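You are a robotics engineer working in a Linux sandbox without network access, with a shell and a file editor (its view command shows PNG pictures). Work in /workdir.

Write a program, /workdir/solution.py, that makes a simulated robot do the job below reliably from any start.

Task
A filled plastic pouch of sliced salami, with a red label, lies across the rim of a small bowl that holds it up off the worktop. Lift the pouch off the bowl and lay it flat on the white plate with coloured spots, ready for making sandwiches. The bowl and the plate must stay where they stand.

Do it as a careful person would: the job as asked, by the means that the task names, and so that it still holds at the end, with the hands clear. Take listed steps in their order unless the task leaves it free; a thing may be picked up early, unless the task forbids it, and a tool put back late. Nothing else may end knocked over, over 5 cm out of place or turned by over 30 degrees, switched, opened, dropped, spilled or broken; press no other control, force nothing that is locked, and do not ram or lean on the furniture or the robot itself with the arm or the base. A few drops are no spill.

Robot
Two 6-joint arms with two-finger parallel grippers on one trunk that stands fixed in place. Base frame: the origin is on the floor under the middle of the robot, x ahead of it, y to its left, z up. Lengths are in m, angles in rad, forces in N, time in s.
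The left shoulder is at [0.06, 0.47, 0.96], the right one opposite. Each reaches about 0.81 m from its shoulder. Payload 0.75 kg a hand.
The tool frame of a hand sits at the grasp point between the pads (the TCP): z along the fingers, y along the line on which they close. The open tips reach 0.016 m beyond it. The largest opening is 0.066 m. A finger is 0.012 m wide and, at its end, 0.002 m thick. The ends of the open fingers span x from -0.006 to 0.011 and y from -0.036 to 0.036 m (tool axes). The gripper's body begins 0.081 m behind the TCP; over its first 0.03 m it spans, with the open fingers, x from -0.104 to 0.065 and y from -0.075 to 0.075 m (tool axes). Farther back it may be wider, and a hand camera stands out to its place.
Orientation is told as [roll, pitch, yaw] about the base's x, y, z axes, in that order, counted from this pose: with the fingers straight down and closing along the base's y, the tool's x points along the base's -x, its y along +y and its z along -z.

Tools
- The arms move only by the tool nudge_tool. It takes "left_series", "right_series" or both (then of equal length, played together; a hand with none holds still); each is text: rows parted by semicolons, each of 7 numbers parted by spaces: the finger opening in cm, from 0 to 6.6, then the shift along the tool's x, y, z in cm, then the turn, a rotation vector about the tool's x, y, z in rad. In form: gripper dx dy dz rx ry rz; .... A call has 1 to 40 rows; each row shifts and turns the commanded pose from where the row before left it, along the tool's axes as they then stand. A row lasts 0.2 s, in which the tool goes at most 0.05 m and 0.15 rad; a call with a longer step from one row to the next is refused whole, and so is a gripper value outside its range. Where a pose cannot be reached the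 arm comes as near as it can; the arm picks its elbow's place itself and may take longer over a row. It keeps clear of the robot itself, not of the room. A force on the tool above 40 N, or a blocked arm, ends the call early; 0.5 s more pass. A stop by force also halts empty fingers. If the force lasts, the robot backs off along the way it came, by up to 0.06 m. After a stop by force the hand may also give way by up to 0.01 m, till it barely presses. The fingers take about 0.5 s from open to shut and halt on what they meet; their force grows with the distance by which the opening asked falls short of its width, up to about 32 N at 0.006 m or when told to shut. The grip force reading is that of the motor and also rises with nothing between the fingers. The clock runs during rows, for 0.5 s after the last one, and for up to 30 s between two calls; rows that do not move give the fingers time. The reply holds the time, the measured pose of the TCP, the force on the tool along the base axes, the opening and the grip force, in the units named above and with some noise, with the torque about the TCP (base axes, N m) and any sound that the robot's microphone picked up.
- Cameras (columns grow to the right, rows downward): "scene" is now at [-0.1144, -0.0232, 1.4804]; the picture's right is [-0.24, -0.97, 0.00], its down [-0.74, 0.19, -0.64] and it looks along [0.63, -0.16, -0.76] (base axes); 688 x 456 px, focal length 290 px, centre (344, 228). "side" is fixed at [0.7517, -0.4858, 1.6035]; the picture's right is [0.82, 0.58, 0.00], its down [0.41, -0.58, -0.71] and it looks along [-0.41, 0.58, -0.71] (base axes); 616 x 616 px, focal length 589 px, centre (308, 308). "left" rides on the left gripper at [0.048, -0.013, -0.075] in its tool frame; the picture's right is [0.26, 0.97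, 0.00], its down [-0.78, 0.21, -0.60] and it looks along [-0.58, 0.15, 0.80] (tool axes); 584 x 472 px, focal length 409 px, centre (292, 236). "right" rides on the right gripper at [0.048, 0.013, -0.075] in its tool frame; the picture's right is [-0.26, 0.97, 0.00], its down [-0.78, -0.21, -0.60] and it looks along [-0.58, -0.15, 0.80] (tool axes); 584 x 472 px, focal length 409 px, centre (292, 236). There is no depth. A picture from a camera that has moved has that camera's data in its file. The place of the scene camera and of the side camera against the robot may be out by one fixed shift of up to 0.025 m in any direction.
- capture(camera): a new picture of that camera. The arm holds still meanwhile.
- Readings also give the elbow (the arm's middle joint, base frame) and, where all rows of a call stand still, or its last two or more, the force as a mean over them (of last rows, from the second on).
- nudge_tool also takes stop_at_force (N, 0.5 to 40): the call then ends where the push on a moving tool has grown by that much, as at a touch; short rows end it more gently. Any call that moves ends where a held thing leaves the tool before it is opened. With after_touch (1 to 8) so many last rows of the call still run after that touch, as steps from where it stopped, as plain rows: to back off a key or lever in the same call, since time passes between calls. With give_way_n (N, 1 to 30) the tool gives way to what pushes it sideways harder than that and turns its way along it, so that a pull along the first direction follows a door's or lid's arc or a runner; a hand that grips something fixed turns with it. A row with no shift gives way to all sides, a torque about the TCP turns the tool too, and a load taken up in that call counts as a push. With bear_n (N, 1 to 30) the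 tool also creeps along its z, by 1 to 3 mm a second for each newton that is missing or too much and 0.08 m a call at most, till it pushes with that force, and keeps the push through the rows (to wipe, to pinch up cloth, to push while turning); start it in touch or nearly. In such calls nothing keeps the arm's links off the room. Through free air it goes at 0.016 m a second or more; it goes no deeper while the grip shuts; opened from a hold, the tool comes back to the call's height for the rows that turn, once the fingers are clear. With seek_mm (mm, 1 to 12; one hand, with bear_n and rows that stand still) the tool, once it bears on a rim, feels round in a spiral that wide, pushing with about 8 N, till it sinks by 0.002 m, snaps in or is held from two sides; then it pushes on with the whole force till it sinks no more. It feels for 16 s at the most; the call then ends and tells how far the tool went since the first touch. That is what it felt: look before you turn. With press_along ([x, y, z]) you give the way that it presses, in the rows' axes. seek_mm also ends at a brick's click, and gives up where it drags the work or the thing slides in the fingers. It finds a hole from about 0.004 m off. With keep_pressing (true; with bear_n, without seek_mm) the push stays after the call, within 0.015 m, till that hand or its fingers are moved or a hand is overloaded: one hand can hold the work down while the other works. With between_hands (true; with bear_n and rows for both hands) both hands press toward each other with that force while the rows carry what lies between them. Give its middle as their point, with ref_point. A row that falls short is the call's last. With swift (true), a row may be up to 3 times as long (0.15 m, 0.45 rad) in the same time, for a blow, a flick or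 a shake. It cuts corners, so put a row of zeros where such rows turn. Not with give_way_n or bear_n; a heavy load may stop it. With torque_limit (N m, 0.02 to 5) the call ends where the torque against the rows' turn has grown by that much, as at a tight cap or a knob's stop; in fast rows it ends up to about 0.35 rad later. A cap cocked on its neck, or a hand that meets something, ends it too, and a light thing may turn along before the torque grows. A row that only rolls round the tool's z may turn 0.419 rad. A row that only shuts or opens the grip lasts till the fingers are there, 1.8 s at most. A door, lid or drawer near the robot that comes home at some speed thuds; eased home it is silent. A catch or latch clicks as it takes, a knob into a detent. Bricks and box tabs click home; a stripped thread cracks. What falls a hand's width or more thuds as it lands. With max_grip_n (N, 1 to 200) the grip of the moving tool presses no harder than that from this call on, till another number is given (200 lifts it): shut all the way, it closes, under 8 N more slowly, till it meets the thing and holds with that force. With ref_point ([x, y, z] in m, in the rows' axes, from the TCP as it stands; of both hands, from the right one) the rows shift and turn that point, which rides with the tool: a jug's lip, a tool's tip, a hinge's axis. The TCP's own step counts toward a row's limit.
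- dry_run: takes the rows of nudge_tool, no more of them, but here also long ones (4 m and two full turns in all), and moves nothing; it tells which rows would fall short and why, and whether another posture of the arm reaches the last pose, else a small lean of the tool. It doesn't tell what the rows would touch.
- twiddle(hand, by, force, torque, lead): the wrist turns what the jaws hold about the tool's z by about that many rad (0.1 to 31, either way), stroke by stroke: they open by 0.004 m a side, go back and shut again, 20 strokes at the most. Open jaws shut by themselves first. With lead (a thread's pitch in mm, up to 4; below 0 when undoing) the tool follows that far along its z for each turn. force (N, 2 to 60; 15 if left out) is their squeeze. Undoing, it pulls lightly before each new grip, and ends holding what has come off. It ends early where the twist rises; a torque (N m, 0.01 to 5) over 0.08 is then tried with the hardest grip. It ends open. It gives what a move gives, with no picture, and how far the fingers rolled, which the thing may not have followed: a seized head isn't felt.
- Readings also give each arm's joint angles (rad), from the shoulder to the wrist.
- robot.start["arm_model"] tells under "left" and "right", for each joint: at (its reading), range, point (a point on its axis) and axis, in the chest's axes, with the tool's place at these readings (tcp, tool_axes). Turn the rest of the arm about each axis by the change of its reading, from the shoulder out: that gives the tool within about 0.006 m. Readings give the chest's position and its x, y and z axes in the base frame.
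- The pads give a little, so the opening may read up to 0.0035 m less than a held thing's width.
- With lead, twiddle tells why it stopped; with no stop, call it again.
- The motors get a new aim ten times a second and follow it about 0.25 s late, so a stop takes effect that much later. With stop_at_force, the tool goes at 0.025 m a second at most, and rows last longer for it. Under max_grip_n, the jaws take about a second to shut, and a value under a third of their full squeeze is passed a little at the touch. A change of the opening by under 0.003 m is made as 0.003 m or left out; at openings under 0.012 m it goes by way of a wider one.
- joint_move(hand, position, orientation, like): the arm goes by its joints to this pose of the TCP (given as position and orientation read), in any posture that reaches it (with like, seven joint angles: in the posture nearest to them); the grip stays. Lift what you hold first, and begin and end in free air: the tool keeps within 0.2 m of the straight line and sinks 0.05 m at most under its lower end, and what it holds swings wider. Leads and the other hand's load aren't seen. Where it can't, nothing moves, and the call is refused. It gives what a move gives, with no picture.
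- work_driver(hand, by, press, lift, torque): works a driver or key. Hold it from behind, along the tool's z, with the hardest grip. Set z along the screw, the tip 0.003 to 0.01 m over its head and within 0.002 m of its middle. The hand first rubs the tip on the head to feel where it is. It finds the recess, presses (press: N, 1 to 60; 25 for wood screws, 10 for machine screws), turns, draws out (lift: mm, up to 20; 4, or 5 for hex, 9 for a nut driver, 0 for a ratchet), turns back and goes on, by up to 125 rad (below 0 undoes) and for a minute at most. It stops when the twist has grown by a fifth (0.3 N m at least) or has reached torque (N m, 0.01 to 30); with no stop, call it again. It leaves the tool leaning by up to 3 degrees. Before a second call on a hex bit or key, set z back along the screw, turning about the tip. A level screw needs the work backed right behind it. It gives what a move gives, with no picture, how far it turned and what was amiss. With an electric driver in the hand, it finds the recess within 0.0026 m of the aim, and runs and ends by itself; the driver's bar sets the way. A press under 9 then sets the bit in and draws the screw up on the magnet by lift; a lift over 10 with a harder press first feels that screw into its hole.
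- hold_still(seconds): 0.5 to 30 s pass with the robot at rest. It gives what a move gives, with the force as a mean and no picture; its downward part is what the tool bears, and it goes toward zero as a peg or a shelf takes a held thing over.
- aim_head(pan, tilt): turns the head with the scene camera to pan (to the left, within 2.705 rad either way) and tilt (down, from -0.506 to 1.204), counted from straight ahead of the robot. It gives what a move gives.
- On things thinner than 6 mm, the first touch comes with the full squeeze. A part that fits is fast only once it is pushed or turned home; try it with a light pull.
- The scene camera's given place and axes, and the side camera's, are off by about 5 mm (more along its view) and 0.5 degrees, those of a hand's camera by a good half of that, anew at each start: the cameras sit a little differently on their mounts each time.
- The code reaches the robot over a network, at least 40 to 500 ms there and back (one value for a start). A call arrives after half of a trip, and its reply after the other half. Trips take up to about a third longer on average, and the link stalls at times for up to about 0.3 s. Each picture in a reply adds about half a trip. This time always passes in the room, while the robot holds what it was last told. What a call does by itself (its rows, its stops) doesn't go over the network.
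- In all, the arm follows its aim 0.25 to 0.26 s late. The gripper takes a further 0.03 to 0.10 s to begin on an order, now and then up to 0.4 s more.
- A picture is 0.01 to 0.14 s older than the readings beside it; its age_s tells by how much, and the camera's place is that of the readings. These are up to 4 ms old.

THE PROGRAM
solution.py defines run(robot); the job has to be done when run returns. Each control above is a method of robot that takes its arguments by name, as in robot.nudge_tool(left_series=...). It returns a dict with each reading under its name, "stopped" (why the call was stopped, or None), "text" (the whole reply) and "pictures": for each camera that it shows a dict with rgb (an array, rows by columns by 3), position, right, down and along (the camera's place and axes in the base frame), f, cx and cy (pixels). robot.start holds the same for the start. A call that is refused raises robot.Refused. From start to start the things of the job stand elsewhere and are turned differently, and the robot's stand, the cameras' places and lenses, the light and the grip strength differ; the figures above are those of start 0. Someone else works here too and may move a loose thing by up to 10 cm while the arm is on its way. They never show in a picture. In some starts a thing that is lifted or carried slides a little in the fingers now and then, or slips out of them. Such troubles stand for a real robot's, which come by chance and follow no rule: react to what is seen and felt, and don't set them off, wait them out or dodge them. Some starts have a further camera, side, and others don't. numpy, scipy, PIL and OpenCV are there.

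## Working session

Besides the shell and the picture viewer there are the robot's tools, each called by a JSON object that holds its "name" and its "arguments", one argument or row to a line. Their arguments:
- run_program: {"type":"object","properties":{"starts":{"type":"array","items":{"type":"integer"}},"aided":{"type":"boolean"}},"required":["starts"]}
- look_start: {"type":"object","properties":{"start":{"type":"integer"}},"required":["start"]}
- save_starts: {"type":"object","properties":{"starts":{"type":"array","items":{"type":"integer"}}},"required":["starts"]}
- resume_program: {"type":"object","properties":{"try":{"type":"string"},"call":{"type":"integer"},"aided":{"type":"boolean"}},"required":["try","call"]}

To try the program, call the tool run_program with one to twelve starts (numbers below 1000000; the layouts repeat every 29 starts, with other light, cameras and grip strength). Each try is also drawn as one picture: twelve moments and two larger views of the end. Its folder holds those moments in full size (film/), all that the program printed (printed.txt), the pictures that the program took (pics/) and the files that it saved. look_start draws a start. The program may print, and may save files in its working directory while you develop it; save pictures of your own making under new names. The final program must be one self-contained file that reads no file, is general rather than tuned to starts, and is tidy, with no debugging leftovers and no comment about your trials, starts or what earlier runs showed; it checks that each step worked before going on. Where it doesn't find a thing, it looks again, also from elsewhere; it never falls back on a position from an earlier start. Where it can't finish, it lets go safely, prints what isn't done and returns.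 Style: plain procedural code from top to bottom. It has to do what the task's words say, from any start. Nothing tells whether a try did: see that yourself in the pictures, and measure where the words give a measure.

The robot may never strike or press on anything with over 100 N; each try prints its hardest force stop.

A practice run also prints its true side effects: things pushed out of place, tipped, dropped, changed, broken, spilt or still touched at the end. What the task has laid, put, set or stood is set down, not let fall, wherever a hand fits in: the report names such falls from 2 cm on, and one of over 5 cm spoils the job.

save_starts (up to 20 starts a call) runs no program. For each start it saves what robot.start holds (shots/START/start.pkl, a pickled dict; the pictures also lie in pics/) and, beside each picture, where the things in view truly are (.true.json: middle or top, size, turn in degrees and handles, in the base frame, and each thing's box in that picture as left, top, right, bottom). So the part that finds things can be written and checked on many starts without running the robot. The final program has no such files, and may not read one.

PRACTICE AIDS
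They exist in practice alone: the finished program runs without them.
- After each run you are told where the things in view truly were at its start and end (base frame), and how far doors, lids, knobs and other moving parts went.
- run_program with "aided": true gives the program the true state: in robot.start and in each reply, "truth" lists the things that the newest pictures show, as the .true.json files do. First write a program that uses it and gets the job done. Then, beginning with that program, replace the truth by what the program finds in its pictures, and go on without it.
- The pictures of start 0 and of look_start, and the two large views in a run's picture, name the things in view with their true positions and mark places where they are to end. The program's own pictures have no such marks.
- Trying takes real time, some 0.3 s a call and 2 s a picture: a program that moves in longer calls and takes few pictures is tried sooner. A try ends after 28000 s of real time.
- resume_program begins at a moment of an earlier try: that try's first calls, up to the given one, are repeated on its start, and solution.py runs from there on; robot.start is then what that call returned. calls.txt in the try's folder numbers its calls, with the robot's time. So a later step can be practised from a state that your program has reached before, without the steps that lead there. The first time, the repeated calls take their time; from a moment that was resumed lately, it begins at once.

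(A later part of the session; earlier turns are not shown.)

View /workdir/view/scene_0.png

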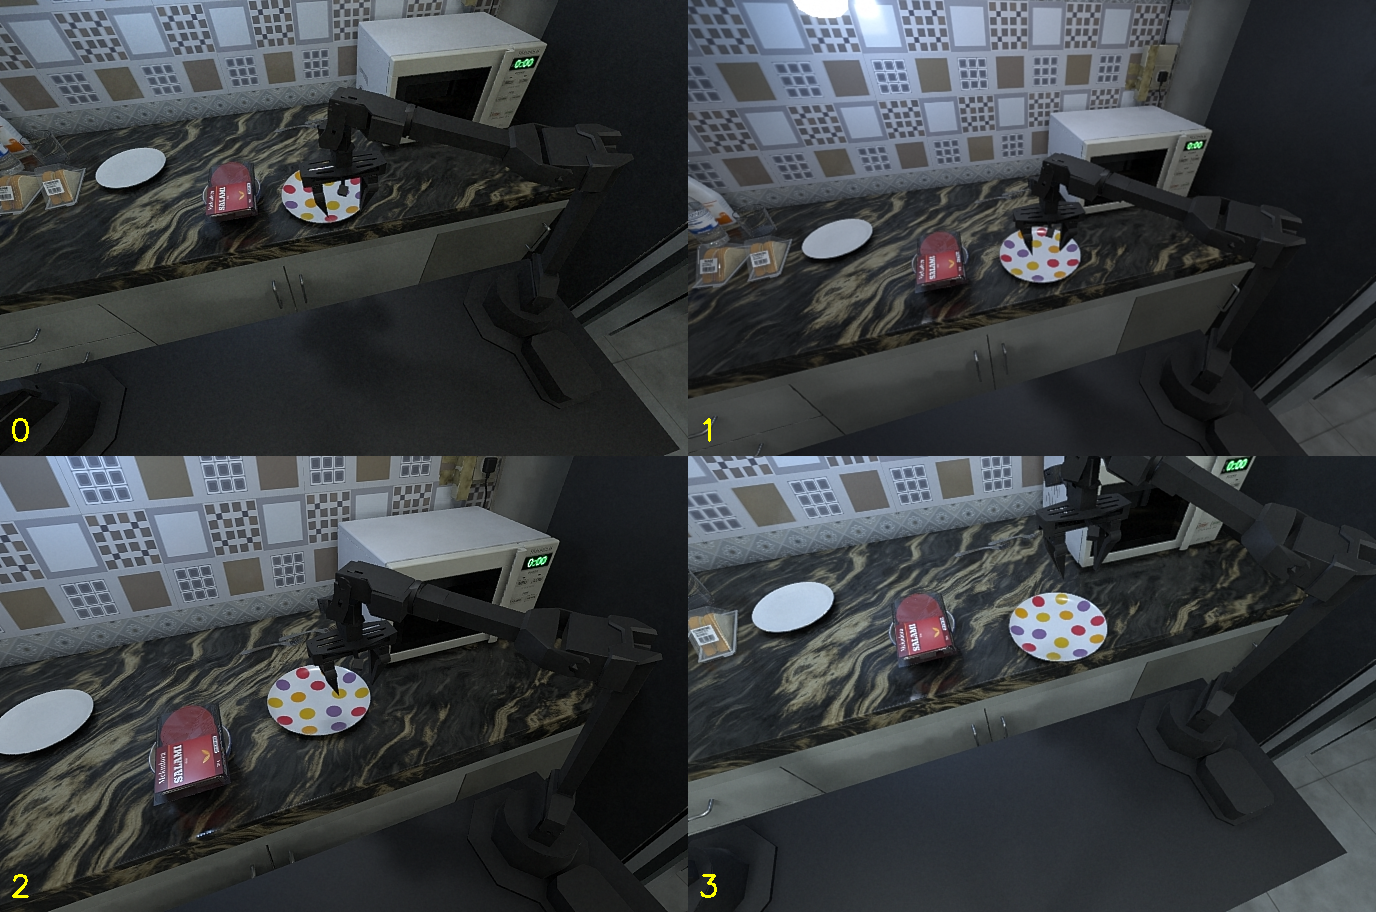

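View /workdir/view/scene_4.png

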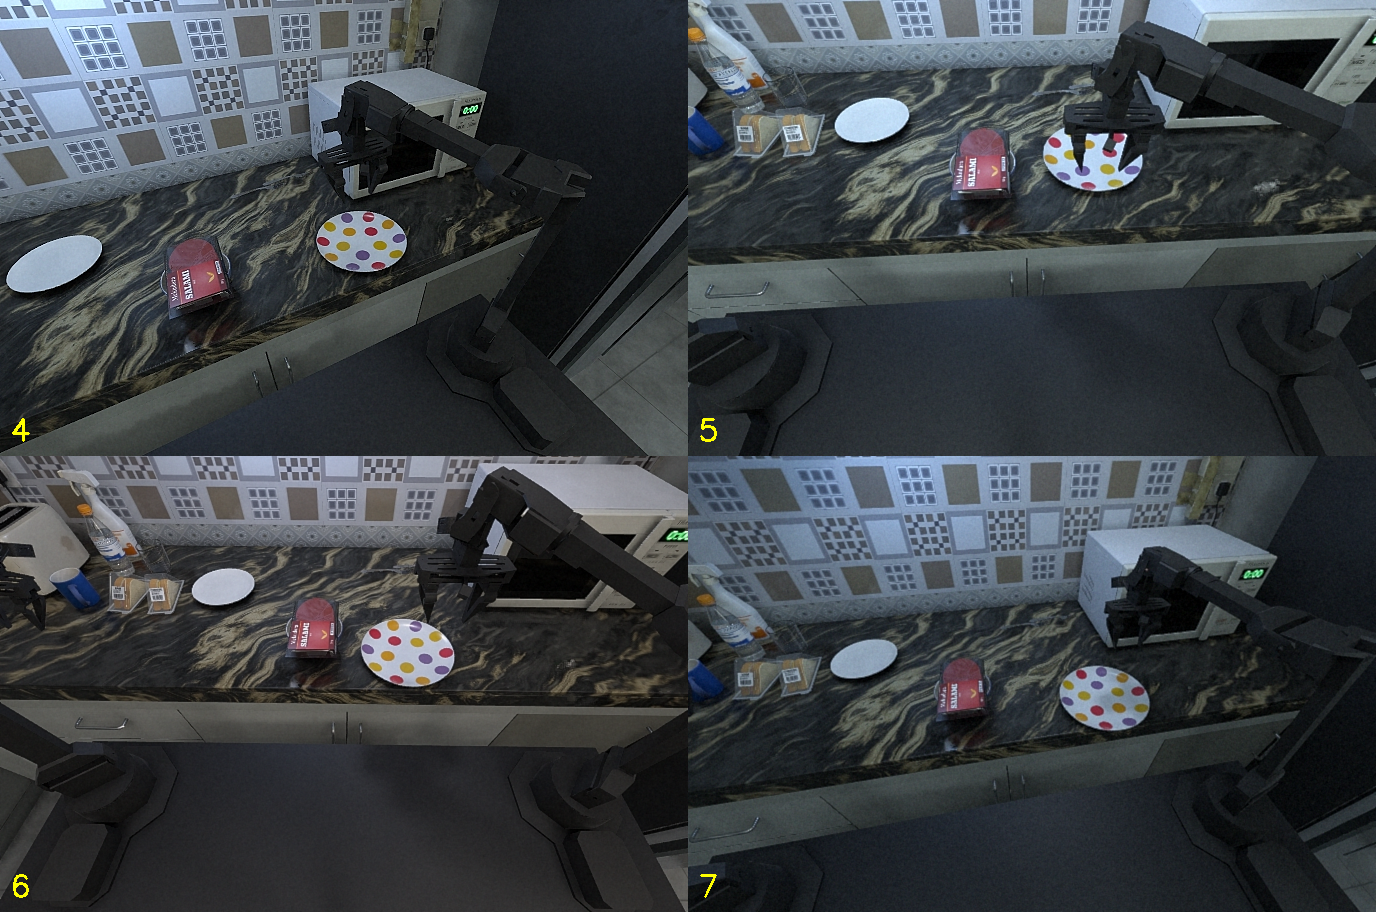

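View /workdir/view/scene_8.png

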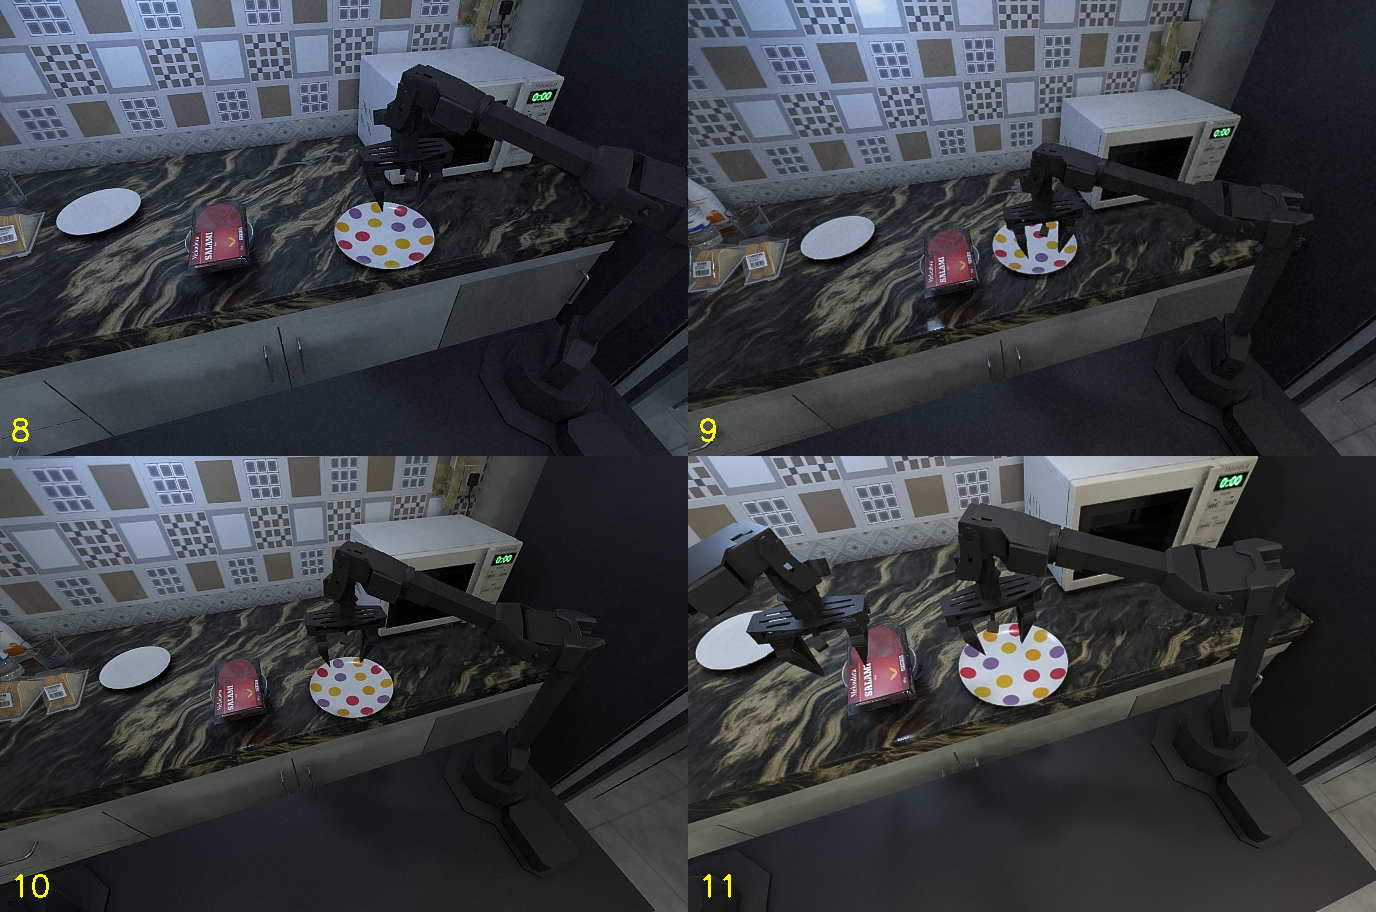

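```bash
cd /workdir; cat > dev/common.py <<'E'
import pickle, json, glob, numpy as np, cv2
def proj(p,P):
    P=np.atleast_2d(np.array(P,float))-np.array(p['position'])
    z=P@np.array(p['along'])
    return np.stack([p['cx']+p['f']*(P@np.array(p['right']))/z,p['cy']+p['f']*(P@np.array(p['down']))/z],-1)
def load(s):
    st=pickle.load(open(f'/workdir/shots/{s}/start.pkl','rb'))
    th={}
    for f in glob.glob(f'/workdir/shots/{s}/pics/*.true.json'):
        for t in json.load(open(f))['things']: th[t['name']]=t
    return st,th
def gam(im,g=0.6):
    return (255*(im/255.)**g).astype(np.uint8)
E
python3 - <<'E'
import sys; sys.path.insert(0,'/workdir/dev')
from common import *
ims=[]
for s in range(20):
    st,th=load(s)
    p=st['pictures']['side']
    print(s,p['position'],p['f'],p['rgb'].shape)
    c=proj(p,th['sliced meat pack']['centre'])[0]
    im=cv2.getRectSubPix(p['rgb'][:,:,::-1].copy(),(200,160),tuple(c))
    ims.append(gam(cv2.resize(im,None,fx=2.2,fy=2.2,interpolation=cv2.INTER_CUBIC)))
cv2.imwrite('/workdir/view/side_a.png',np.vstack([np.hstack(ims[i:i+3]) for i in (0,3,6)]))
E
```

```text
0 [ 0.7517 -0.4858  1.6035] 589.2 (616, 616, 3)
1 [0.586  0.9997 1.5394] 846.2 (616, 616, 3)
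2 [0.192  0.8012 1.8191] 846.2 (616, 616, 3)
3 [0.0756 0.8834 1.6171] 715.1 (616, 616, 3)
4 [0.1448 0.925  1.9475] 846.2 (616, 616, 3)
5 [-0.0182  0.8403  2.1527] 822.7 (616, 616, 3)
6 [-0.1101 -0.4503  1.6397] 604.3 (616, 616, 3)
7 [-0.181   1.0262  1.8935] 846.2 (616, 616, 3)
8 [0.0465 0.7198 1.7866] 622.3 (616, 616, 3)
9 [0.024  0.7412 1.7555] 666.9 (616, 616, 3)
10 [0.4724 0.8649 1.7537] 846.2 (616, 616, 3)
11 [ 0.6393 -0.4704  1.624 ] 846.2 (616, 616, 3)
12 [0.1335 0.6834 1.8395] 554.3 (616, 616, 3)
13 [ 0.736  -0.6219  1.5687] 846.2 (616, 616, 3)
14 [0.0427 0.7478 1.8313] 621.5 (616, 616, 3)
15 [ 0.6414 -0.5915  1.7692] 846.2 (616, 616, 3)
16 [ 0.8391 -0.5158  1.5942] 846.2 (616, 616, 3)
17 [-0.3184 -0.3613  1.5776] 631.0 (616, 616, 3)
18 [0.5429 1.0144 1.6374] 728.1 (616, 616, 3)
19 [ 0.5785 -0.6068  1.6772] 846.2 (616, 616, 3)
```

View /workdir/view/side_a.png

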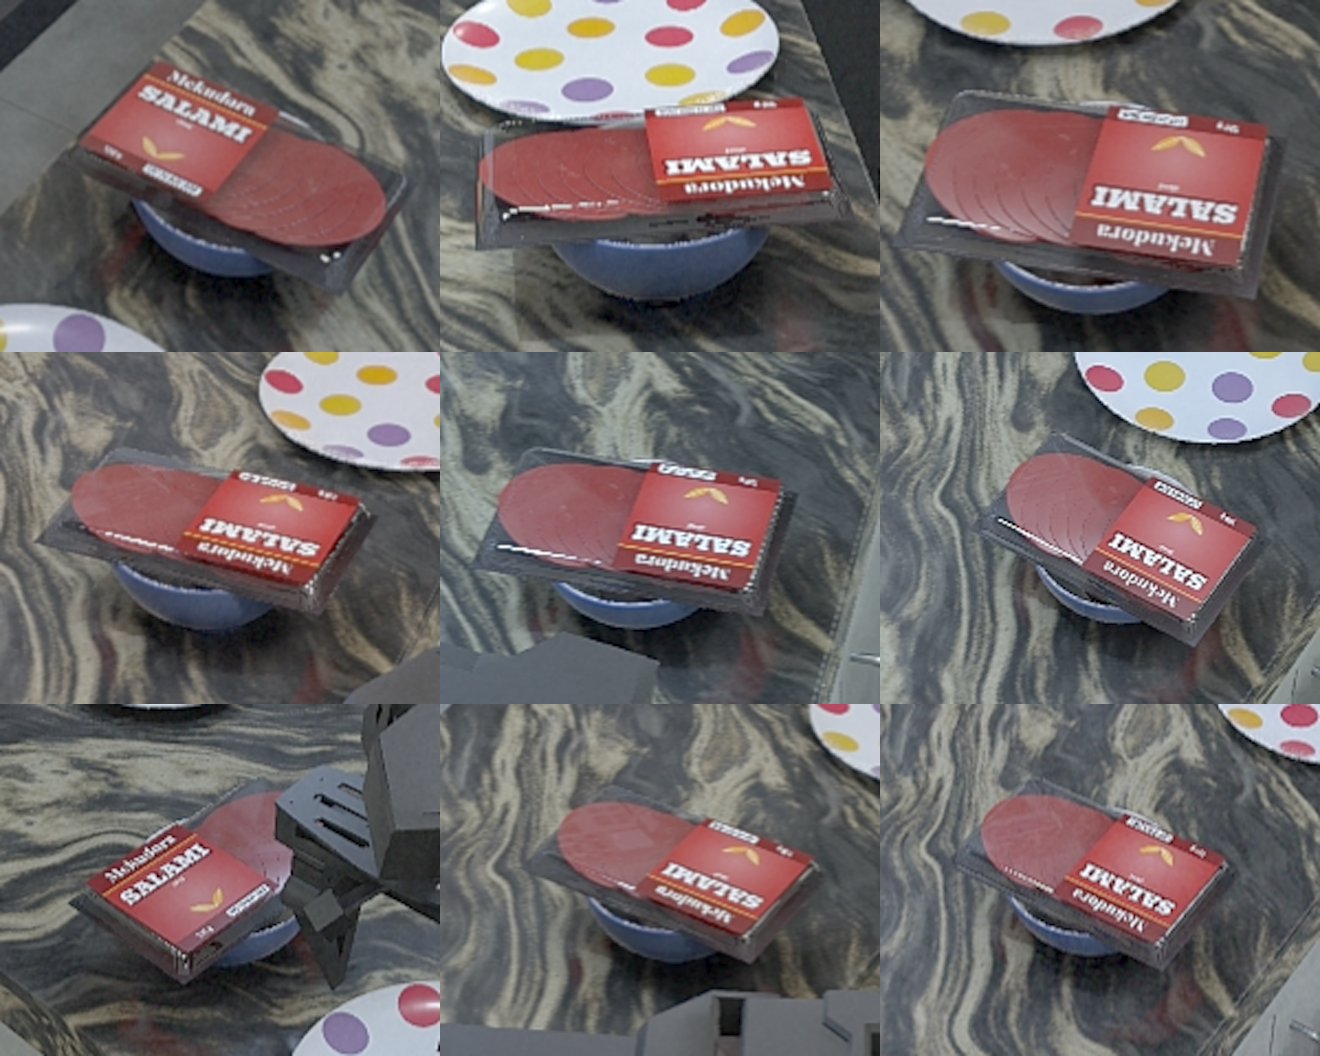

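```bash
cd /workdir; cat > dev/kin.py <<'E'
import numpy as np
from scipy.spatial.transform import Rotation as Rot
from scipy.optimize import least_squares
def fk(m,q,chest=np.array([0,0,.96])):
    R=np.eye(3); t=np.zeros(3); pts=[]
    for i in range(7):
        a=np.array(m['axis'][i]); p=np.array(m['point'][i])
        pts.append(R@p+t+chest)
        if not a.any(): continue
        Ri=Rot.from_rotvec(a/np.linalg.norm(a)*(q[i]-m['at'][i])).as_matrix()
        t=t+R@(p-Ri@p); R=R@Ri
    return R@np.array(m['tcp'])+t+chest, R@np.array(m['tool_axes']).T, pts
def ik(m,p,R,q0):
    idx=[0,1,3,4,5,6]
    def f(x):
        q=np.zeros(7); q[idx]=x
        P,Q,_=fk(m,q)
        return np.r_[P-p,0.2*Rot.from_matrix(Q@R.T).as_rotvec()]
    r=least_squares(f,np.array(q0)[idx])
    q=np.zeros(7); q[idx]=r.x
    return q,np.linalg.norm(r.fun)
def side(phi,theta,up):
    z=np.array([np.cos(phi)*np.cos(theta),np.sin(phi)*np.cos(theta),-np.sin(theta)])
    y=up*np.array([np.cos(phi)*np.sin(theta),np.sin(phi)*np.sin(theta),np.cos(theta)])
    return np.stack([np.cross(y,z),y,z],1)
E
python3 - <<'E'
import sys; sys.path.insert(0,'/workdir/dev')
from common import *; from kin import *
np.set_printoptions(precision=2,suppress=True,linewidth=150)
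st,th=load(0); m=st['arm_model']['right']
from scipy.spatial.transform import Slerp
def path(q,p1,R1):
    p0,R0,_=fk(m,q)
    sl=Slerp([0,1],Rot.from_matrix([R0,R1]))
    for t in np.linspace(0,1,12)[1:]:
        q,e=ik(m,p0+(p1-p0)*t,sl(t).as_matrix(),q)
    return q,e
for up in (1,-1):
  print('up',up)
  for px,py in((.4,.13),(.5,.13),(.45,.03)):
    q,e=path(np.array(m['at']),np.array([px-.16,py,.967]),side(0,0,up)); print('pre',px,py,q,round(e,4),fk(m,q)[2][3])
    q,e=path(q,np.array([px-.095,py,.967]),side(0,0,up)); print('grasp',q,round(e,4))
  for (x,y,phi) in ((.4,-.307,-.6),(.576,-.228,0),(.435,-.389,-.8),(.367,-.146,-.1),(.495,-.118,0)):
    for t in (.2,.55):
      q2,e=path(q,np.array([x-.1*np.cos(phi),y-.1*np.sin(phi),.95]),side(phi,t,up)); print('  place',x,y,phi,t,q2,round(e,4),fk(m,q2)[2][5])
# worktop front edge
p=load(6)[0]['pictures']['scene']
for uv in((344,232),(344,248),(100,226),(100,244),(344,290),(344,92)):
    d=p['along']+p['right']*(uv[0]-p['cx'])/p['f']+p['down']*(uv[1]-p['cy'])/p['f']
    print(uv,(p['position']+d*(0.89-p['position'][2])/d[2]).round(3).tolist())
E
```

```text
up 1
pre 0.4 0.13 [ 1.6   1.23  0.    0.47 -1.57  1.6   3.27] 0.0 [ 0.05 -0.17  1.  ]
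grasp [ 1.5   1.25  0.    0.43 -1.58  1.5   3.25] 0.0
pre 0.5 0.13 [ 1.44  1.32  0.    0.28 -1.57  1.44  3.17] 0.0 [ 0.1  -0.17  0.98]
grasp [ 1.33  1.36  0.    0.2  -1.57  1.3   3.13] 0.0082
pre 0.45 0.03 [ 1.51  0.77  0.    1.39 -1.6   1.52  3.73] 0.0 [ 0.08 -0.22  1.13]
grasp [ 1.38  0.79  0.    1.34 -1.67  1.41  3.71] 0.0
  place 0.4 -0.307 -0.6 0.2 [ 1.29  0.34  0.    2.13 -1.2   1.61  4.07] 0.0 [ 0.16 -0.14  0.99]
  place 0.4 -0.307 -0.6 0.55 [ 1.22  0.16  0.    2.11 -1.    1.39  3.85] 0.0 [ 0.18 -0.15  1.05]
  place 0.576 -0.228 0 0.2 [ 0.83  0.3   0.    2.19 -2.08  0.98  4.14] 0.0 [ 0.28 -0.23  0.99]
  place 0.576 -0.228 0 0.55 [ 0.78  0.18  0.    2.08 -1.54  0.64  3.57] 0.0 [ 0.31 -0.23  1.05]
  place 0.435 -0.389 -0.8 0.2 [ 1.05  0.33  0.    2.15 -1.23  1.58  4.07] 0.0 [ 0.23 -0.18  0.99]
  place 0.435 -0.389 -0.8 0.55 [ 0.97  0.15  0.    2.12 -1.02  1.36  3.84] 0.0 [ 0.25 -0.2   1.05]
  place 0.367 -0.146 -0.1 0.2 [ 1.53  0.36  0.    2.09 -1.39  1.46  4.01] 0.0 [ 0.07 -0.12  0.99]
  place 0.367 -0.146 -0.1 0.55 [ 1.46  0.2   0.    2.04 -1.13  1.23  3.74] 0.0 [ 0.1  -0.12  1.05]
  place 0.495 -0.118 0 0.2 [ 1.19  0.41  0.    1.98 -1.71  1.17  3.96] 0.0 [ 0.2  -0.12  0.99]
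  place 0.495 -0.118 0 0.55 [ 1.13  0.3   0.    1.9  -1.3   0.93  3.55] 0.0 [ 0.22 -0.12  1.05]
up -1
pre 0.4 0.13 [ 1.6   1.23  0.    0.46 -1.57  1.6   0.12] 0.0 [ 0.05 -0.17  1.  ]
grasp [ 1.5   1.25  0.    0.43 -1.58  1.5   0.1 ] 0.0
pre 0.5 0.13 [ 1.44  1.33  0.    0.27 -1.57  1.44  0.02] 0.0 [ 0.1  -0.17  0.97]
grasp [ 1.33  1.36  0.    0.2  -1.57  1.3  -0.01] 0.0083
pre 0.45 0.03 [ 1.51  0.77  0.    1.39 -1.6   1.52  0.59] 0.0 [ 0.08 -0.22  1.13]
grasp [ 1.38  0.79  0.    1.34 -1.67  1.41  0.57] 0.0
  place 0.4 -0.307 -0.6 0.2 [ 1.29  0.34  0.    2.13 -1.2   1.61  0.93] 0.0 [ 0.16 -0.14  0.99]
  place 0.4 -0.307 -0.6 0.55 [ 1.22  0.16  0.    2.11 -1.    1.39  0.71] 0.0 [ 0.18 -0.15  1.05]
  place 0.576 -0.228 0 0.2 [ 0.83  0.3   0.    2.19 -2.08  0.98  1.  ] 0.0 [ 0.28 -0.23  0.99]
  place 0.576 -0.228 0 0.55 [ 0.78  0.18  0.    2.07 -1.54  0.64  0.43] 0.0 [ 0.31 -0.23  1.05]
  place 0.435 -0.389 -0.8 0.2 [ 1.05  0.33  0.    2.15 -1.23  1.58  0.93] 0.0 [ 0.23 -0.18  0.99]
  place 0.435 -0.389 -0.8 0.55 [ 0.97  0.15  0.    2.12 -1.02  1.36  0.7 ] 0.0 [ 0.25 -0.2   1.05]
  place 0.367 -0.146 -0.1 0.2 [ 1.53  0.36  0.    2.09 -1.39  1.46  0.87] 0.0 [ 0.07 -0.12  0.99]
  place 0.367 -0.146 -0.1 0.55 [ 1.46  0.2   0.    2.04 -1.13  1.23  0.59] 0.0 [ 0.1  -0.12  1.05]
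  place 0.495 -0.118 0 0.2 [ 1.19  0.42  0.    1.98 -1.71  1.17  0.82] 0.0 [ 0.2  -0.12  0.99]
  place 0.495 -0.118 0 0.55 [ 1.13  0.3   0.    1.9  -1.3   0.93  0.41] 0.0 [ 0.22 -0.12  1.05]
(344, 232) [0.317, 0.01, 0.89]
(344, 248) [0.269, 0.009, 0.89]
(100, 226) [0.325, 0.634, 0.89]
(100, 244) [0.27, 0.604, 0.89]
(344, 290) [0.16, 0.007, 0.89]
(344, 92) [1.006, 0.022, 0.89]
```

```bash
cd /workdir; cat > dev/lib0.py <<'E'
import numpy as np, pickle
from scipy.spatial.transform import Rotation as Rot
np.set_printoptions(precision=4,suppress=True,linewidth=160)
DOWN=np.diag([-1.,1,-1])
LOG=[]
def pose(r,h='right'):
    return np.array(r[h+'_position']), Rot.from_euler('xyz',r[h+'_orientation']).as_matrix()@DOWN
def side(phi,theta,up=-1):
    z=np.array([np.cos(phi)*np.cos(theta),np.sin(phi)*np.cos(theta),-np.sin(theta)])
    y=up*np.array([np.cos(phi)*np.sin(theta),np.sin(phi)*np.sin(theta),np.cos(theta)])
    return np.stack([np.cross(y,z),y,z],1)
def rows(p0,R0,p1,R1,g0,g1,step=.03,turn=.1,n=1):
    w=Rot.from_matrix(R0.T@R1).as_rotvec()
    n=int(max(n,np.ceil(np.linalg.norm(p1-p0)/step),np.ceil(np.linalg.norm(w)/turn)))
    out=[]
    for i in range(n):
        R=R0@Rot.from_rotvec(w*i/n).as_matrix()
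        out.append(' '.join('%.4f'%v for v in [100*(g0+(g1-g0)*(i+1)/n),*(100*R.T@(p1-p0)/n),*(w/n)]))
    return out
S={}
def init(robot):
    S['p'],S['R']=pose(robot.start); S['g']=.066; S['r']=robot.start
def show(r,tag):
    p,R=pose(r)
    print(tag,'t',r['time'],'p',p,'err',(p-S['p'])*1000,'rot',np.degrees(Rot.from_matrix(R@S['R'].T).as_rotvec()).round(1),'F',r['right_wrist_force'],'w',r['right_gripper_width'],r['right_grip_force'],r['stopped'],list(r['pictures']))
    LOG.append((tag,r)); S['r']=r
def go(robot,p,R,g=None,tag='',step=.03,turn=.1,n=1,**k):
    g=S['g'] if g is None else g
    rs=rows(S['p'],S['R'],np.array(p),R,S['g'],g,step,turn,n)
    r=robot.nudge_tool(right_series='; '.join(rs),**k)
    S['p'],S['R'],S['g']=np.array(p),R,g
    show(r,tag); return r
def cap(robot,c,tag=''):
    r=robot.capture(camera=c); LOG.append((tag+'_'+c,r)); return r
def truth(r,name):
    return [t for t in r['truth'] if t['name']==name][0]
def save():
    pickle.dump(LOG,open('log.pkl','wb'))
E
cat dev/lib0.py > solution.py; cat >> solution.py <<'E'
def run(robot):
    init(robot)
    print(robot.start.keys()); 
    tr=robot.start['truth']
    print(type(tr), str(tr)[:300])
    c=np.array(truth(robot.start,'sliced meat pack')['centre'])
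    r=go(robot,S['p'],S['R'],tag='zero'); print(r['text'])
    r=go(robot,S['p'],S['R'],tag='zero')
    Rl=Rot.from_euler('z',.9).as_matrix()@Rot.from_euler('y',.3).as_matrix()@DOWN
    r=go(robot,S['p']+[0,0,.05],S['R'],tag='up')
    r=go(robot,c+[-.07,-.02,.13],Rl,tag='top'); cap(robot,'right','top')
    phi=np.radians(30); u=np.array([np.cos(phi),np.sin(phi),0])
    d=robot.dry_run(right_series='; '.join(rows(S['p'],S['R'],c-.2*u+[0,0,.1],side(phi,.35),.066,.066,1,3)))
    print(d)
    d=robot.dry_run(right_series='; '.join(rows(S['p'],S['R'],c+[.3,.3,.1],side(phi,.35),.066,.066,.2,3)))
    print(d)
    r=go(robot,c-.19*u+[0,0,.1],side(phi,.45),tag='look1'); cap(robot,'right','look1')
    r=go(robot,c-.17*u+[0,0,.05],side(phi,.15),tag='look2'); cap(robot,'right','look2')
    r=go(robot,c-.17*u+[0,0,.02],side(phi,.10),tag='look3'); cap(robot,'right','look3'); cap(robot,'scene','look3'); cap(robot,'side','look3')
    r=go(robot,S['p'],S['R'],tag='zero')
    save()
E
```

```text
(no output)
```

{"name": "run_program", "arguments": {
  "starts": [0],
  "aided": true
}}

```text
start 0: the program ran to its end; ended at 17 s after 16 calls; force stops 0; side effects: none; picture: runs/002_start0/film.png
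truly, at the start (base frame, m): sliced meat pack middle [0.5, 0.13, 0.967], turned 0.0 degrees; spotted plate middle [0.495, -0.118, 0.899], turned -89.0 degrees; cereal bowl middle [0.5, 0.13, 0.924], turned -90.0 degrees; sandwich pack cover middle [0.706, 0.735, 0.939], turned -96.0 degrees; mug middle [0.67, 0.865, 0.937], turned -140.0 degrees; sandwich pack cover middle [0.701, 0.624, 0.939], turned -82.0 degrees; ham sandwich middle [0.71, 0.735, 0.916]; cheese sandwich middle [0.705, 0.624, 0.915]; sandwich pack middle [0.71, 0.735, 0.894], turned -96.0 degrees; sandwich pack middle [0.705, 0.625, 0.894], turned -82.0 degrees
truly, at the end (base frame, m): sliced meat pack middle [0.5, 0.13, 0.967], turned 0.0 degrees; spotted plate middle [0.495, -0.118, 0.899], turned -89.0 degrees; cereal bowl middle [0.5, 0.13, 0.924], turned -90.0 degrees; sandwich pack cover middle [0.706, 0.735, 0.939], turned -96.0 degrees; mug middle [0.67, 0.865, 0.937], turned -140.0 degrees; sandwich pack cover middle [0.701, 0.624, 0.939], turned -82.0 degrees; ham sandwich middle [0.71, 0.735, 0.916]; cheese sandwich middle [0.705, 0.624, 0.915]; sandwich pack middle [0.71, 0.735, 0.894], turned -96.0 degrees; sandwich pack middle [0.705, 0.625, 0.894], turned -82.0 degrees
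'text': 'right hand would fall short: row 1, 2, 3 (row 1: joint 5 at its end (1 is at the shoulder); short by 0.161 m and 0.593 rad; no clear posture reaches the last pose from here)', 'right hand would fall short': 'row 1, 2, 3 (row 1: joint 5 at its end (1 is at the shoulder); short by 0.161 m and 0.593 rad; no clear posture reaches the last pose from here)', 'truth': [{'name': 'sliced meat pack', 'centre': [0.5, 0.13, 0.967], 'size': [0.215, 0.125, 0.018], 'yaw': 0.0, 'tilt': 0, 'foot_top_z': [0.958, 0.976]}, {'name': 'spotted plate', 'centre': [0.495, -0.118, 0.899], 'size': [0.25, 0.246, 0.019], 'yaw': -89.0, 'tilt': 0, 'foot_top_z': [0.89, 0.909]}, {'name': 'cereal bowl', 'centre': [0.5, 0.13, 0.924], 'size': [0.15, 0.148, 0.068], 'yaw': -90.0, 'tilt': 0, 'foot_top_z': [0.89, 0.958]}, {'name': 'sandwich pack cover', 'centre': [0.706, 0.735, 0.939], 'size': [0.076, 0.176, 0.08], 'yaw': -96.0, 'tilt': 0, 'foot_top_z': [0.899, 0.979]}, {'name': 'mug', 'centre': [0.67, 0.865, 0.937], 'size': [0.116, 0.078, 0.095], 'yaw': -140.0, 'tilt': 0, 'foot_top_z': [0.89, 0.985], 'handles': [[0.629, 0.83, 0.945]]}, {'name': 'sandwich pack cover', 'centre': [0.701, 0.624, 0.939], 'size': [0.076, 0.176, 0.08], 'yaw': -82.0, 'tilt': 0, 'foot_top_z': [0.899, 0.979]}, {'name': 'ham sandwich', 'centre': [0.71, 0.735, 0.916], 'corners': [[0.775, 0.752, 0.9], [0.649, 0.766, 0.899], [0.644, 0.717, 0.899], [0.769, 0.704, 0.899]], 'top_z': 0.955}, {'name': 'cheese sandwich', 'centre': [0.705, 0.624, 0.915], 'corners': [[0.771, 0.61, 0.9], [0.764, 0.657, 0.899], [0.639, 0.639, 0.899], [0.645, 0.592, 0.899]], 'top_z': 0.956}, {'name': 'sandwich pack', 'centre': [0.71, 0.735, 0.894], 'size': [0.07, 0.162, 0.009], 'yaw': -96.0, 'tilt': 0, 'foot_top_z': [0.89, 0.899]}, {'name': 'sandwich pack', 'centre':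 [0.705, 0.625, 0.894], 'size': [0.07, 0.162, 0.009], 'yaw': -82.0, 'tilt': 0, 'foot_top_z': [0.89, 0.899]}], 'pictures': {}}
look1 t 10.2 p [ 0.1942 -0.0599  1.0493] err [-141.2552  -94.9     -17.7   ] rot [  4.4 -13.  -39.7] F [-1.8, 16.2, -2.4] w 0.0659 0.1 None []
look2 t 12.4 p [ 0.2236 -0.0616  1.0175] err [-129.1757 -106.6       0.5   ] rot [  6.4 -11.8 -39. ] F [-1.2, 2.2, 3.2] w 0.0659 0.1 None []
look3 t 14.0 p [ 0.2298 -0.0618  0.9882] err [-122.9757 -106.8       1.2   ] rot [  6.1 -11.8 -39.2] F [-0.9, 2.9, 3.2] w 0.0659 0.0 None []
zero t 16.4 p [ 0.2302 -0.0623  0.9872] err [-122.5757 -107.3       0.2   ] rot [  6.  -12.  -39.2] F [-0.8, 1.3, 4.1] w 0.0659 0.1 None []
```

```bash
cd /workdir; ls runs/002_start0 runs/002_start0/pics runs/002_start0/film; cut -c1-700 runs/002_start0/printed.txt | head -45; cat runs/002_start0/calls.txt | cut -c1-200
```

```text
runs/002_start0:
calls.txt
film
film.png
log.pkl
pics
printed.txt
solution.py

runs/002_start0/film:
00_0s.png
01_0s.png
02_5s.png
03_5s.png
04_5s.png
05_10s.png
06_10s.png
07_15s.png
08_15s.png
09_15s.png
10_17s.png
11_17s.png

runs/002_start0/pics:
000_left.json
000_left.png
000_right.json
000_right.png
000_scene.json
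000_scene.png
000_side.json
000_side.png
005_right.json
005_right.png
010_right.json
010_right.png
013_right.json
013_right.png
015_right.json
015_right.png
016_scene.json
016_scene.png
017_side.json
017_side.png
dict_keys(['stopped', 'text', 'time', 'left_position', 'left_orientation', 'left_wrist_force', 'left_ft_torque', 'left_gripper_width', 'left_grip_force', 'left_joint angles', 'left_elbow', 'right_position', 'right_orientation', 'right_wrist_force', 'right_ft_torque', 'right_gripper_width', 'right_grip_force', 'right_joint angles', 'right_elbow', 'chest position', 'chest axes', 'head pan, tilt', 'truth', 'pictures', 'arm_model'])
<class 'list'> [{'name': 'sliced meat pack', 'centre': [0.5, 0.13, 0.967], 'size': [0.215, 0.125, 0.018], 'yaw': 0.0, 'tilt': 0, 'foot_top_z': [0.958, 0.976]}, {'name': 'spotted plate', 'centre': [0.495, -0.118, 0.899], 'size': [0.25, 0.246, 0.019], 'yaw': -89.0, 'tilt': 0, 'foot_top_z': [0.89, 0.909]}, {'name': '
zero t 0.9 p [ 0.2666 -0.1155  1.0703] err [0.2 0.  0.1] rot [0. 0. 0.] F [-3.7, -6.7, -5.1] w 0.0659 0.0 None []
time: 0.9
left_position: [0.3256, 0.7218, 1.1018]
left_orientation: [-0.025, 0.026, 0.0]
left_wrist_force: [1.4, 2.1, 2.4]
left_mean force: [1.53, 2.55, 2.53]
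left_ft_torque: [-0.2, 0.1, -0.06]
left_gripper_width: 0.0659
left_grip_force: 0.0
left_joint angles: [-0.759, 0.058, 0.0, 1.363, 0.0, 1.758, -0.759]
left_elbow: [0.1159, 0.5229, 1.256]
right_position: [0.2666, -0.1155, 1.0703]
right_orientation: [-0.011, 0.005, 0.0]
right_wrist_force: [-3.7, -6.7, -5.1]
right_mean force: [-3.06, -6.11, -4.34]
right_ft_torque: [0.3, -0.04, 0.03]
right_gripper_width: 0.0659
right_grip_force: 0.0
right_joint angles: [1.044, 0.185, 0.0, 1.299, -0.002, 1.669, 1.044]
right_elbow: [0.1169, -0.372, 1.2441]
right joints allow a turn about the tool's z of: [1.92, -4.014]
chest position: [0.0001, -0.0001, 0.9602]
chest axes: [[1.0, 0.0, 0.0], [0.0, 1.0, 0.0], [0.0, 0.0, 1.0]]
head pan, tilt: [-0.246, 0.871]
zero t 1.9 p [ 0.2666 -0.1155  1.0705] err [0.2 0.  0.3] rot [-0.  -0.1  0. ] F [-3.2, -7.0, -4.6] w 0.0659 0.0 None []
up t 3.2 p [ 0.2656 -0.1172  1.122 ] err [-0.8 -1.7  1.8] rot [ 0.3 -0.3 -0. ] F [-8.1, -14.2, -11.0] w 0.0659 0.1 None []
top t 4.6 p [ 0.3038 -0.063   1.1173] err [-126.2 -173.    20.3] rot [  6.  -12.3 -39.2] F [-11.1, -17.2, -10.8] w 0.0659 0.2 None []
{'stopped': None, 'text': 'every row is in reach', 'every row is in reach': '', 'truth': [{'name': 'sliced meat pack', 'centre': [0.5, 0.13, 0.967], 'size': [0.215, 0.125, 0.018], 'yaw': 0.0, 'tilt': 0, 'foot_top_z': [0.958, 0.976]}, {'name': 'spotted plate', 'centre': [0.495, -0.118, 0.899], 'size': [0.25, 0.246, 0.019], 'yaw': -89.0, 'tilt': 0, 'foot_top_z': [0.89, 0.909]}, {'name': 'cereal bowl', 'centre': [0.5, 0.13, 0.924], 'size': [0.15, 0.148, 0.068], 'yaw': -90.0, 'tilt': 0, 'foot_top_z': [0.89, 0.958]}, {'name': 'sandwich pack cover', 'centre': [0.706, 0.735, 0.939], 'size': [0.076, 0.176, 0.08], 'yaw': -96.0, 'tilt': 0, 'foot_top_z': [0.899, 0.979]}, {'name': 'mug',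 'centre': [0.67
{'stopped': None, 'text': 'right hand would fall short: row 1, 2, 3 (row 1: joint 5 at its end (1 is at the shoulder); short by 0.161 m and 0.593 rad; no clear posture reaches the last pose from here)', 'right hand would fall short': 'row 1, 2, 3 (row 1: joint 5 at its end (1 is at the shoulder); short by 0.161 m and 0.593 rad; no clear posture reaches the last pose from here)', 'truth': [{'name': 'sliced meat pack', 'centre': [0.5, 0.13, 0.967], 'size': [0.215, 0.125, 0.018], 'yaw': 0.0, 'tilt': 0, 'foot_top_z': [0.958, 0.976]}, {'name': 'spotted plate', 'centre': [0.495, -0.118, 0.899], 'size': [0.25, 0.246, 0.019], 'yaw': -89.0, 'tilt': 0, 'foot_top_z': [0.89, 0.909]}, {'name': 'cereal bo
look1 t 10.2 p [ 0.1942 -0.0599  1.0493] err [-141.2552  -94.9     -17.7   ] rot [  4.4 -13.  -39.7] F [-1.8, 16.2, -2.4] w 0.0659 0.1 None []
look2 t 12.4 p [ 0.2236 -0.0616  1.0175] err [-129.1757 -106.6       0.5   ] rot [  6.4 -11.8 -39. ] F [-1.2, 2.2, 3.2] w 0.0659 0.1 None []
look3 t 14.0 p [ 0.2298 -0.0618  0.9882] err [-122.9757 -106.8       1.2   ] rot [  6.1 -11.8 -39.2] F [-0.9, 2.9, 3.2] w 0.0659 0.0 None []
zero t 16.4 p [ 0.2302 -0.0623  0.9872] err [-122.5757 -107.3       0.2   ] rot [  6.  -12.  -39.2] F [-0.8, 1.3, 4.1] w 0.0659 0.1 None []
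1 0.9 s nudge_tool
2 1.9 s nudge_tool
3 3.2 s nudge_tool
4 4.6 s nudge_tool
5 5.0 s capture
6 5.4 s dry_run
7 5.8 s dry_run
8 10.2 s nudge_tool
9 10.5 s capture
10 12.4 s nudge_tool
11 12.8 s capture
12 14.0 s nudge_tool
13 14.3 s capture
14 14.8 s capture
15 15.2 s capture
16 16.4 s nudge_tool
```

```bash
cd /workdir; python3 - <<'E'
import pickle
L=pickle.load(open('runs/002_start0/log.pkl','rb'))
for t,r in L:
    if t in('top','look1'):
        print(t); print('\n'.join(l for l in r['text'].split('\n') if not l.startswith('left')))
E
```

```text
top
time: 4.6
right_position: [0.3038, -0.063, 1.1173]
right_orientation: [-0.024, 0.067, 0.208]
right_wrist_force: [-11.1, -17.2, -10.8]
right_ft_torque: [0.31, -0.18, -0.04]
right_gripper_width: 0.0659
right_grip_force: 0.2
right_joint angles: [1.018, 0.654, 0.0, 0.374, 0.038, 2.176, 0.829]
right_elbow: [0.1811, -0.2739, 1.1621]
right hand out of reach, approached as far as the arm can: row 3 (row 3: joint 5 at its end (1 is at the shoulder); short by 0.019 m and 0.07 rad)
right joints allow a turn about the tool's z of: [2.094, -3.84]
chest position: [0.0001, -0.0001, 0.9602]
chest axes: [[1.0, 0.0, 0.0], [0.0, 1.0, 0.0], [0.0, 0.0, 1.0]]
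head pan, tilt: [-0.246, 0.871]
look1
time: 10.2
right_position: [0.1942, -0.0599, 1.0493]
right_orientation: [-1.353, -0.035, 1.403]
right_wrist_force: [-1.8, 16.2, -2.4]
right_ft_torque: [-0.13, 0.03, -0.29]
right_gripper_width: 0.0659
right_grip_force: 0.1
right_joint angles: [1.702, 0.396, 0.0, 1.592, -1.25, 1.742, 0.51]
right_elbow: [0.038, -0.3011, 1.214]
right joints allow a turn about the tool's z of: [2.443, -3.491]
chest position: [0.0001, -0.0001, 0.9602]
chest axes: [[1.0, 0.0, 0.0], [0.0, 1.0, 0.0], [0.0, 0.0, 1.0]]
head pan, tilt: [-0.246, 0.871]
```

View /workdir/runs/002_start0/film.png

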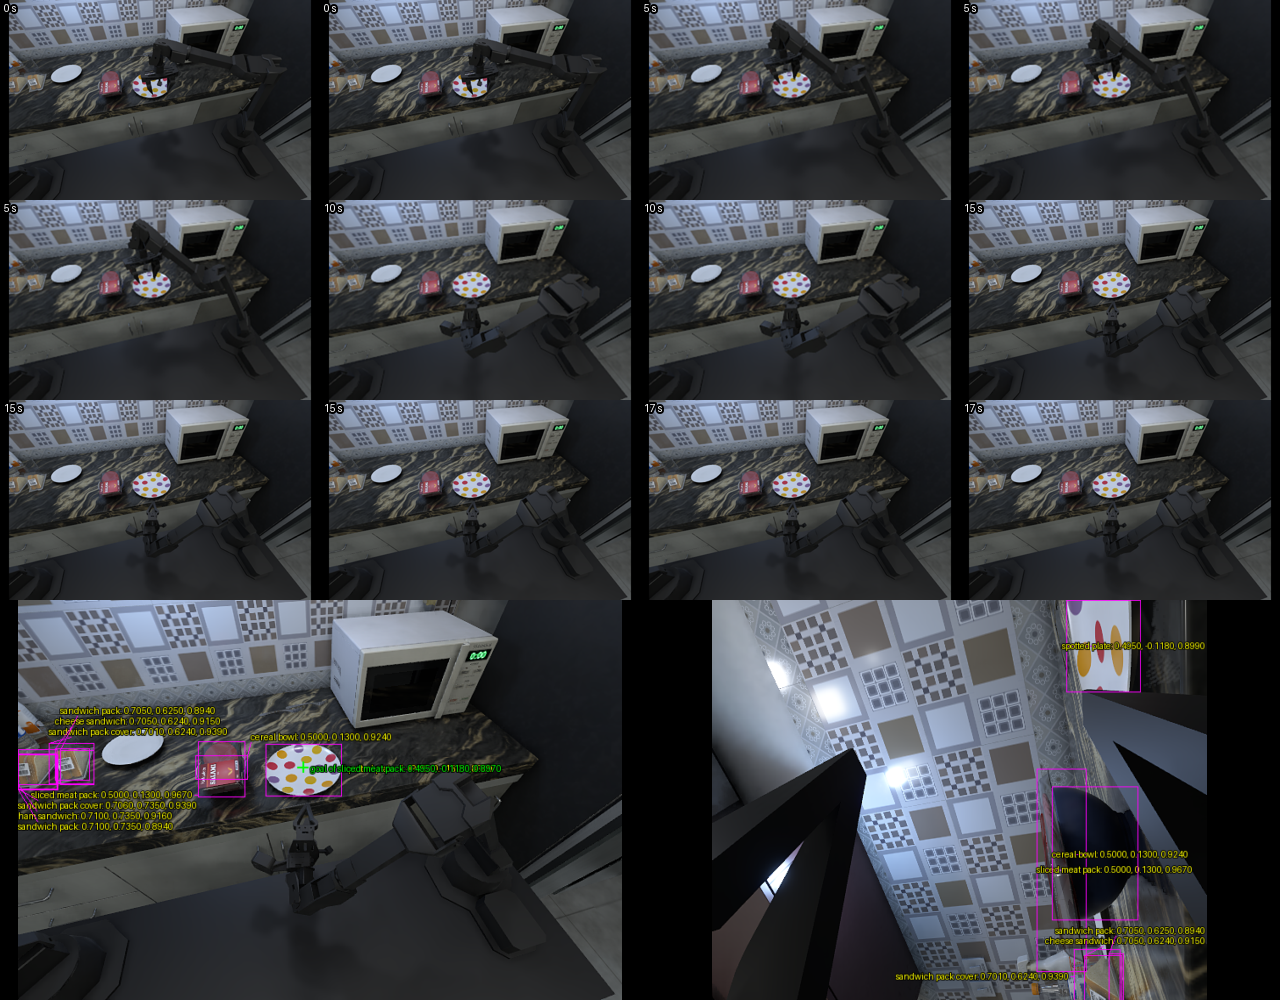

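```bash
cd /workdir; python3 - <<'E'
s=open('dev/lib0.py').read()
s=s.replace("""    show(r,tag); return r
def cap""","""    show(r,tag)
    if r['stopped'] or 'out of reach' in r['text']:
        print('   !!',[l for l in r['text'].split('\\n') if 'reach' in l or 'stop' in l]); S['p'],S['R']=pose(r)
    return r
def cap""")
open('dev/lib0.py','w').write(s)
E
cat dev/lib0.py > solution.py; cat >> solution.py <<'E'
def run(robot):
    init(robot)
    c=np.array(truth(robot.start,'sliced meat pack')['centre'])
    phi=np.radians(30); u=np.array([np.cos(phi),np.sin(phi),0])
    r=go(robot,c-.27*u+[0,0,.13],side(phi,.5),tag='look0'); cap(robot,'right','look0');cap(robot,'scene','look0')
    r=go(robot,c-.15*u+[0,0,.10],side(phi,.6),tag='look1'); cap(robot,'right','look1')
    r=go(robot,c-.15*u+[0,0,.07],side(phi,.3),tag='look2'); cap(robot,'right','look2')
    r=go(robot,c-.17*u+[0,0,.06],side(phi,.10),tag='look3'); cap(robot,'right','look3')
    r=go(robot,c-.17*u+[0,0,.01],side(phi,.10),tag='look4'); cap(robot,'right','look4'); cap(robot,'scene','look4'); cap(robot,'side','look4')
    for i in range(3): r=go(robot,S['p'],S['R'],tag='zero')
    r=go(robot,c-.17*u+[0,0,.10],side(phi,.10),tag='up')
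    Rl=Rot.from_euler('z',2.6).as_matrix()@DOWN
    Rl=side(np.radians(45),.85)@Rot.from_euler('z',-1.3).as_matrix()
    r=go(robot,c+[-.09,-.03,.07],Rl,tag='top'); cap(robot,'right','top')
    r=go(robot,c+[-.07,-.03,.13],Rl,tag='top2'); cap(robot,'right','top2')
    save()
E
cat > dev/mont.py <<'E'
import pickle,sys,numpy as np,cv2
run=sys.argv[1]; tags=sys.argv[2].split(','); cols=int(sys.argv[3]) if len(sys.argv)>3 else 3
sc=float(sys.argv[4]) if len(sys.argv)>4 else .75
L=pickle.load(open(run+'/log.pkl','rb'))
ims=[]
for t in tags:
    for tt,r in L:
        if tt==t and r['pictures']:
            cam,p=list(r['pictures'].items())[0]
            im=p['rgb'][:,:,::-1]
            if cam in('right','left') and abs(p['right'][2])>.6: im=np.rot90(im,-1 if p['right'][2]<0 else 1)
            im=(255*(im/255.)**.7).astype(np.uint8)
            s=584/max(im.shape[:2])*sc
            im=cv2.resize(im,None,fx=s,fy=s,interpolation=cv2.INTER_AREA)
            cv2.putText(im,t,(5,18),0,.55,(0,255,255),1); ims.append(im)
H=max(i.shape[0] for i in ims); W=max(i.shape[1] for i in ims)
ims=[np.pad(i,((0,H-i.shape[0]),(0,W-i.shape[1]),(0,0))) for i in ims]
while len(ims)%cols: ims.append(ims[0]*0)
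cv2.imwrite('/workdir/view/m.png',np.vstack([np.hstack(ims[i:i+cols]) for i in range(0,len(ims),cols)]))
E
```

```text
(no output)
```

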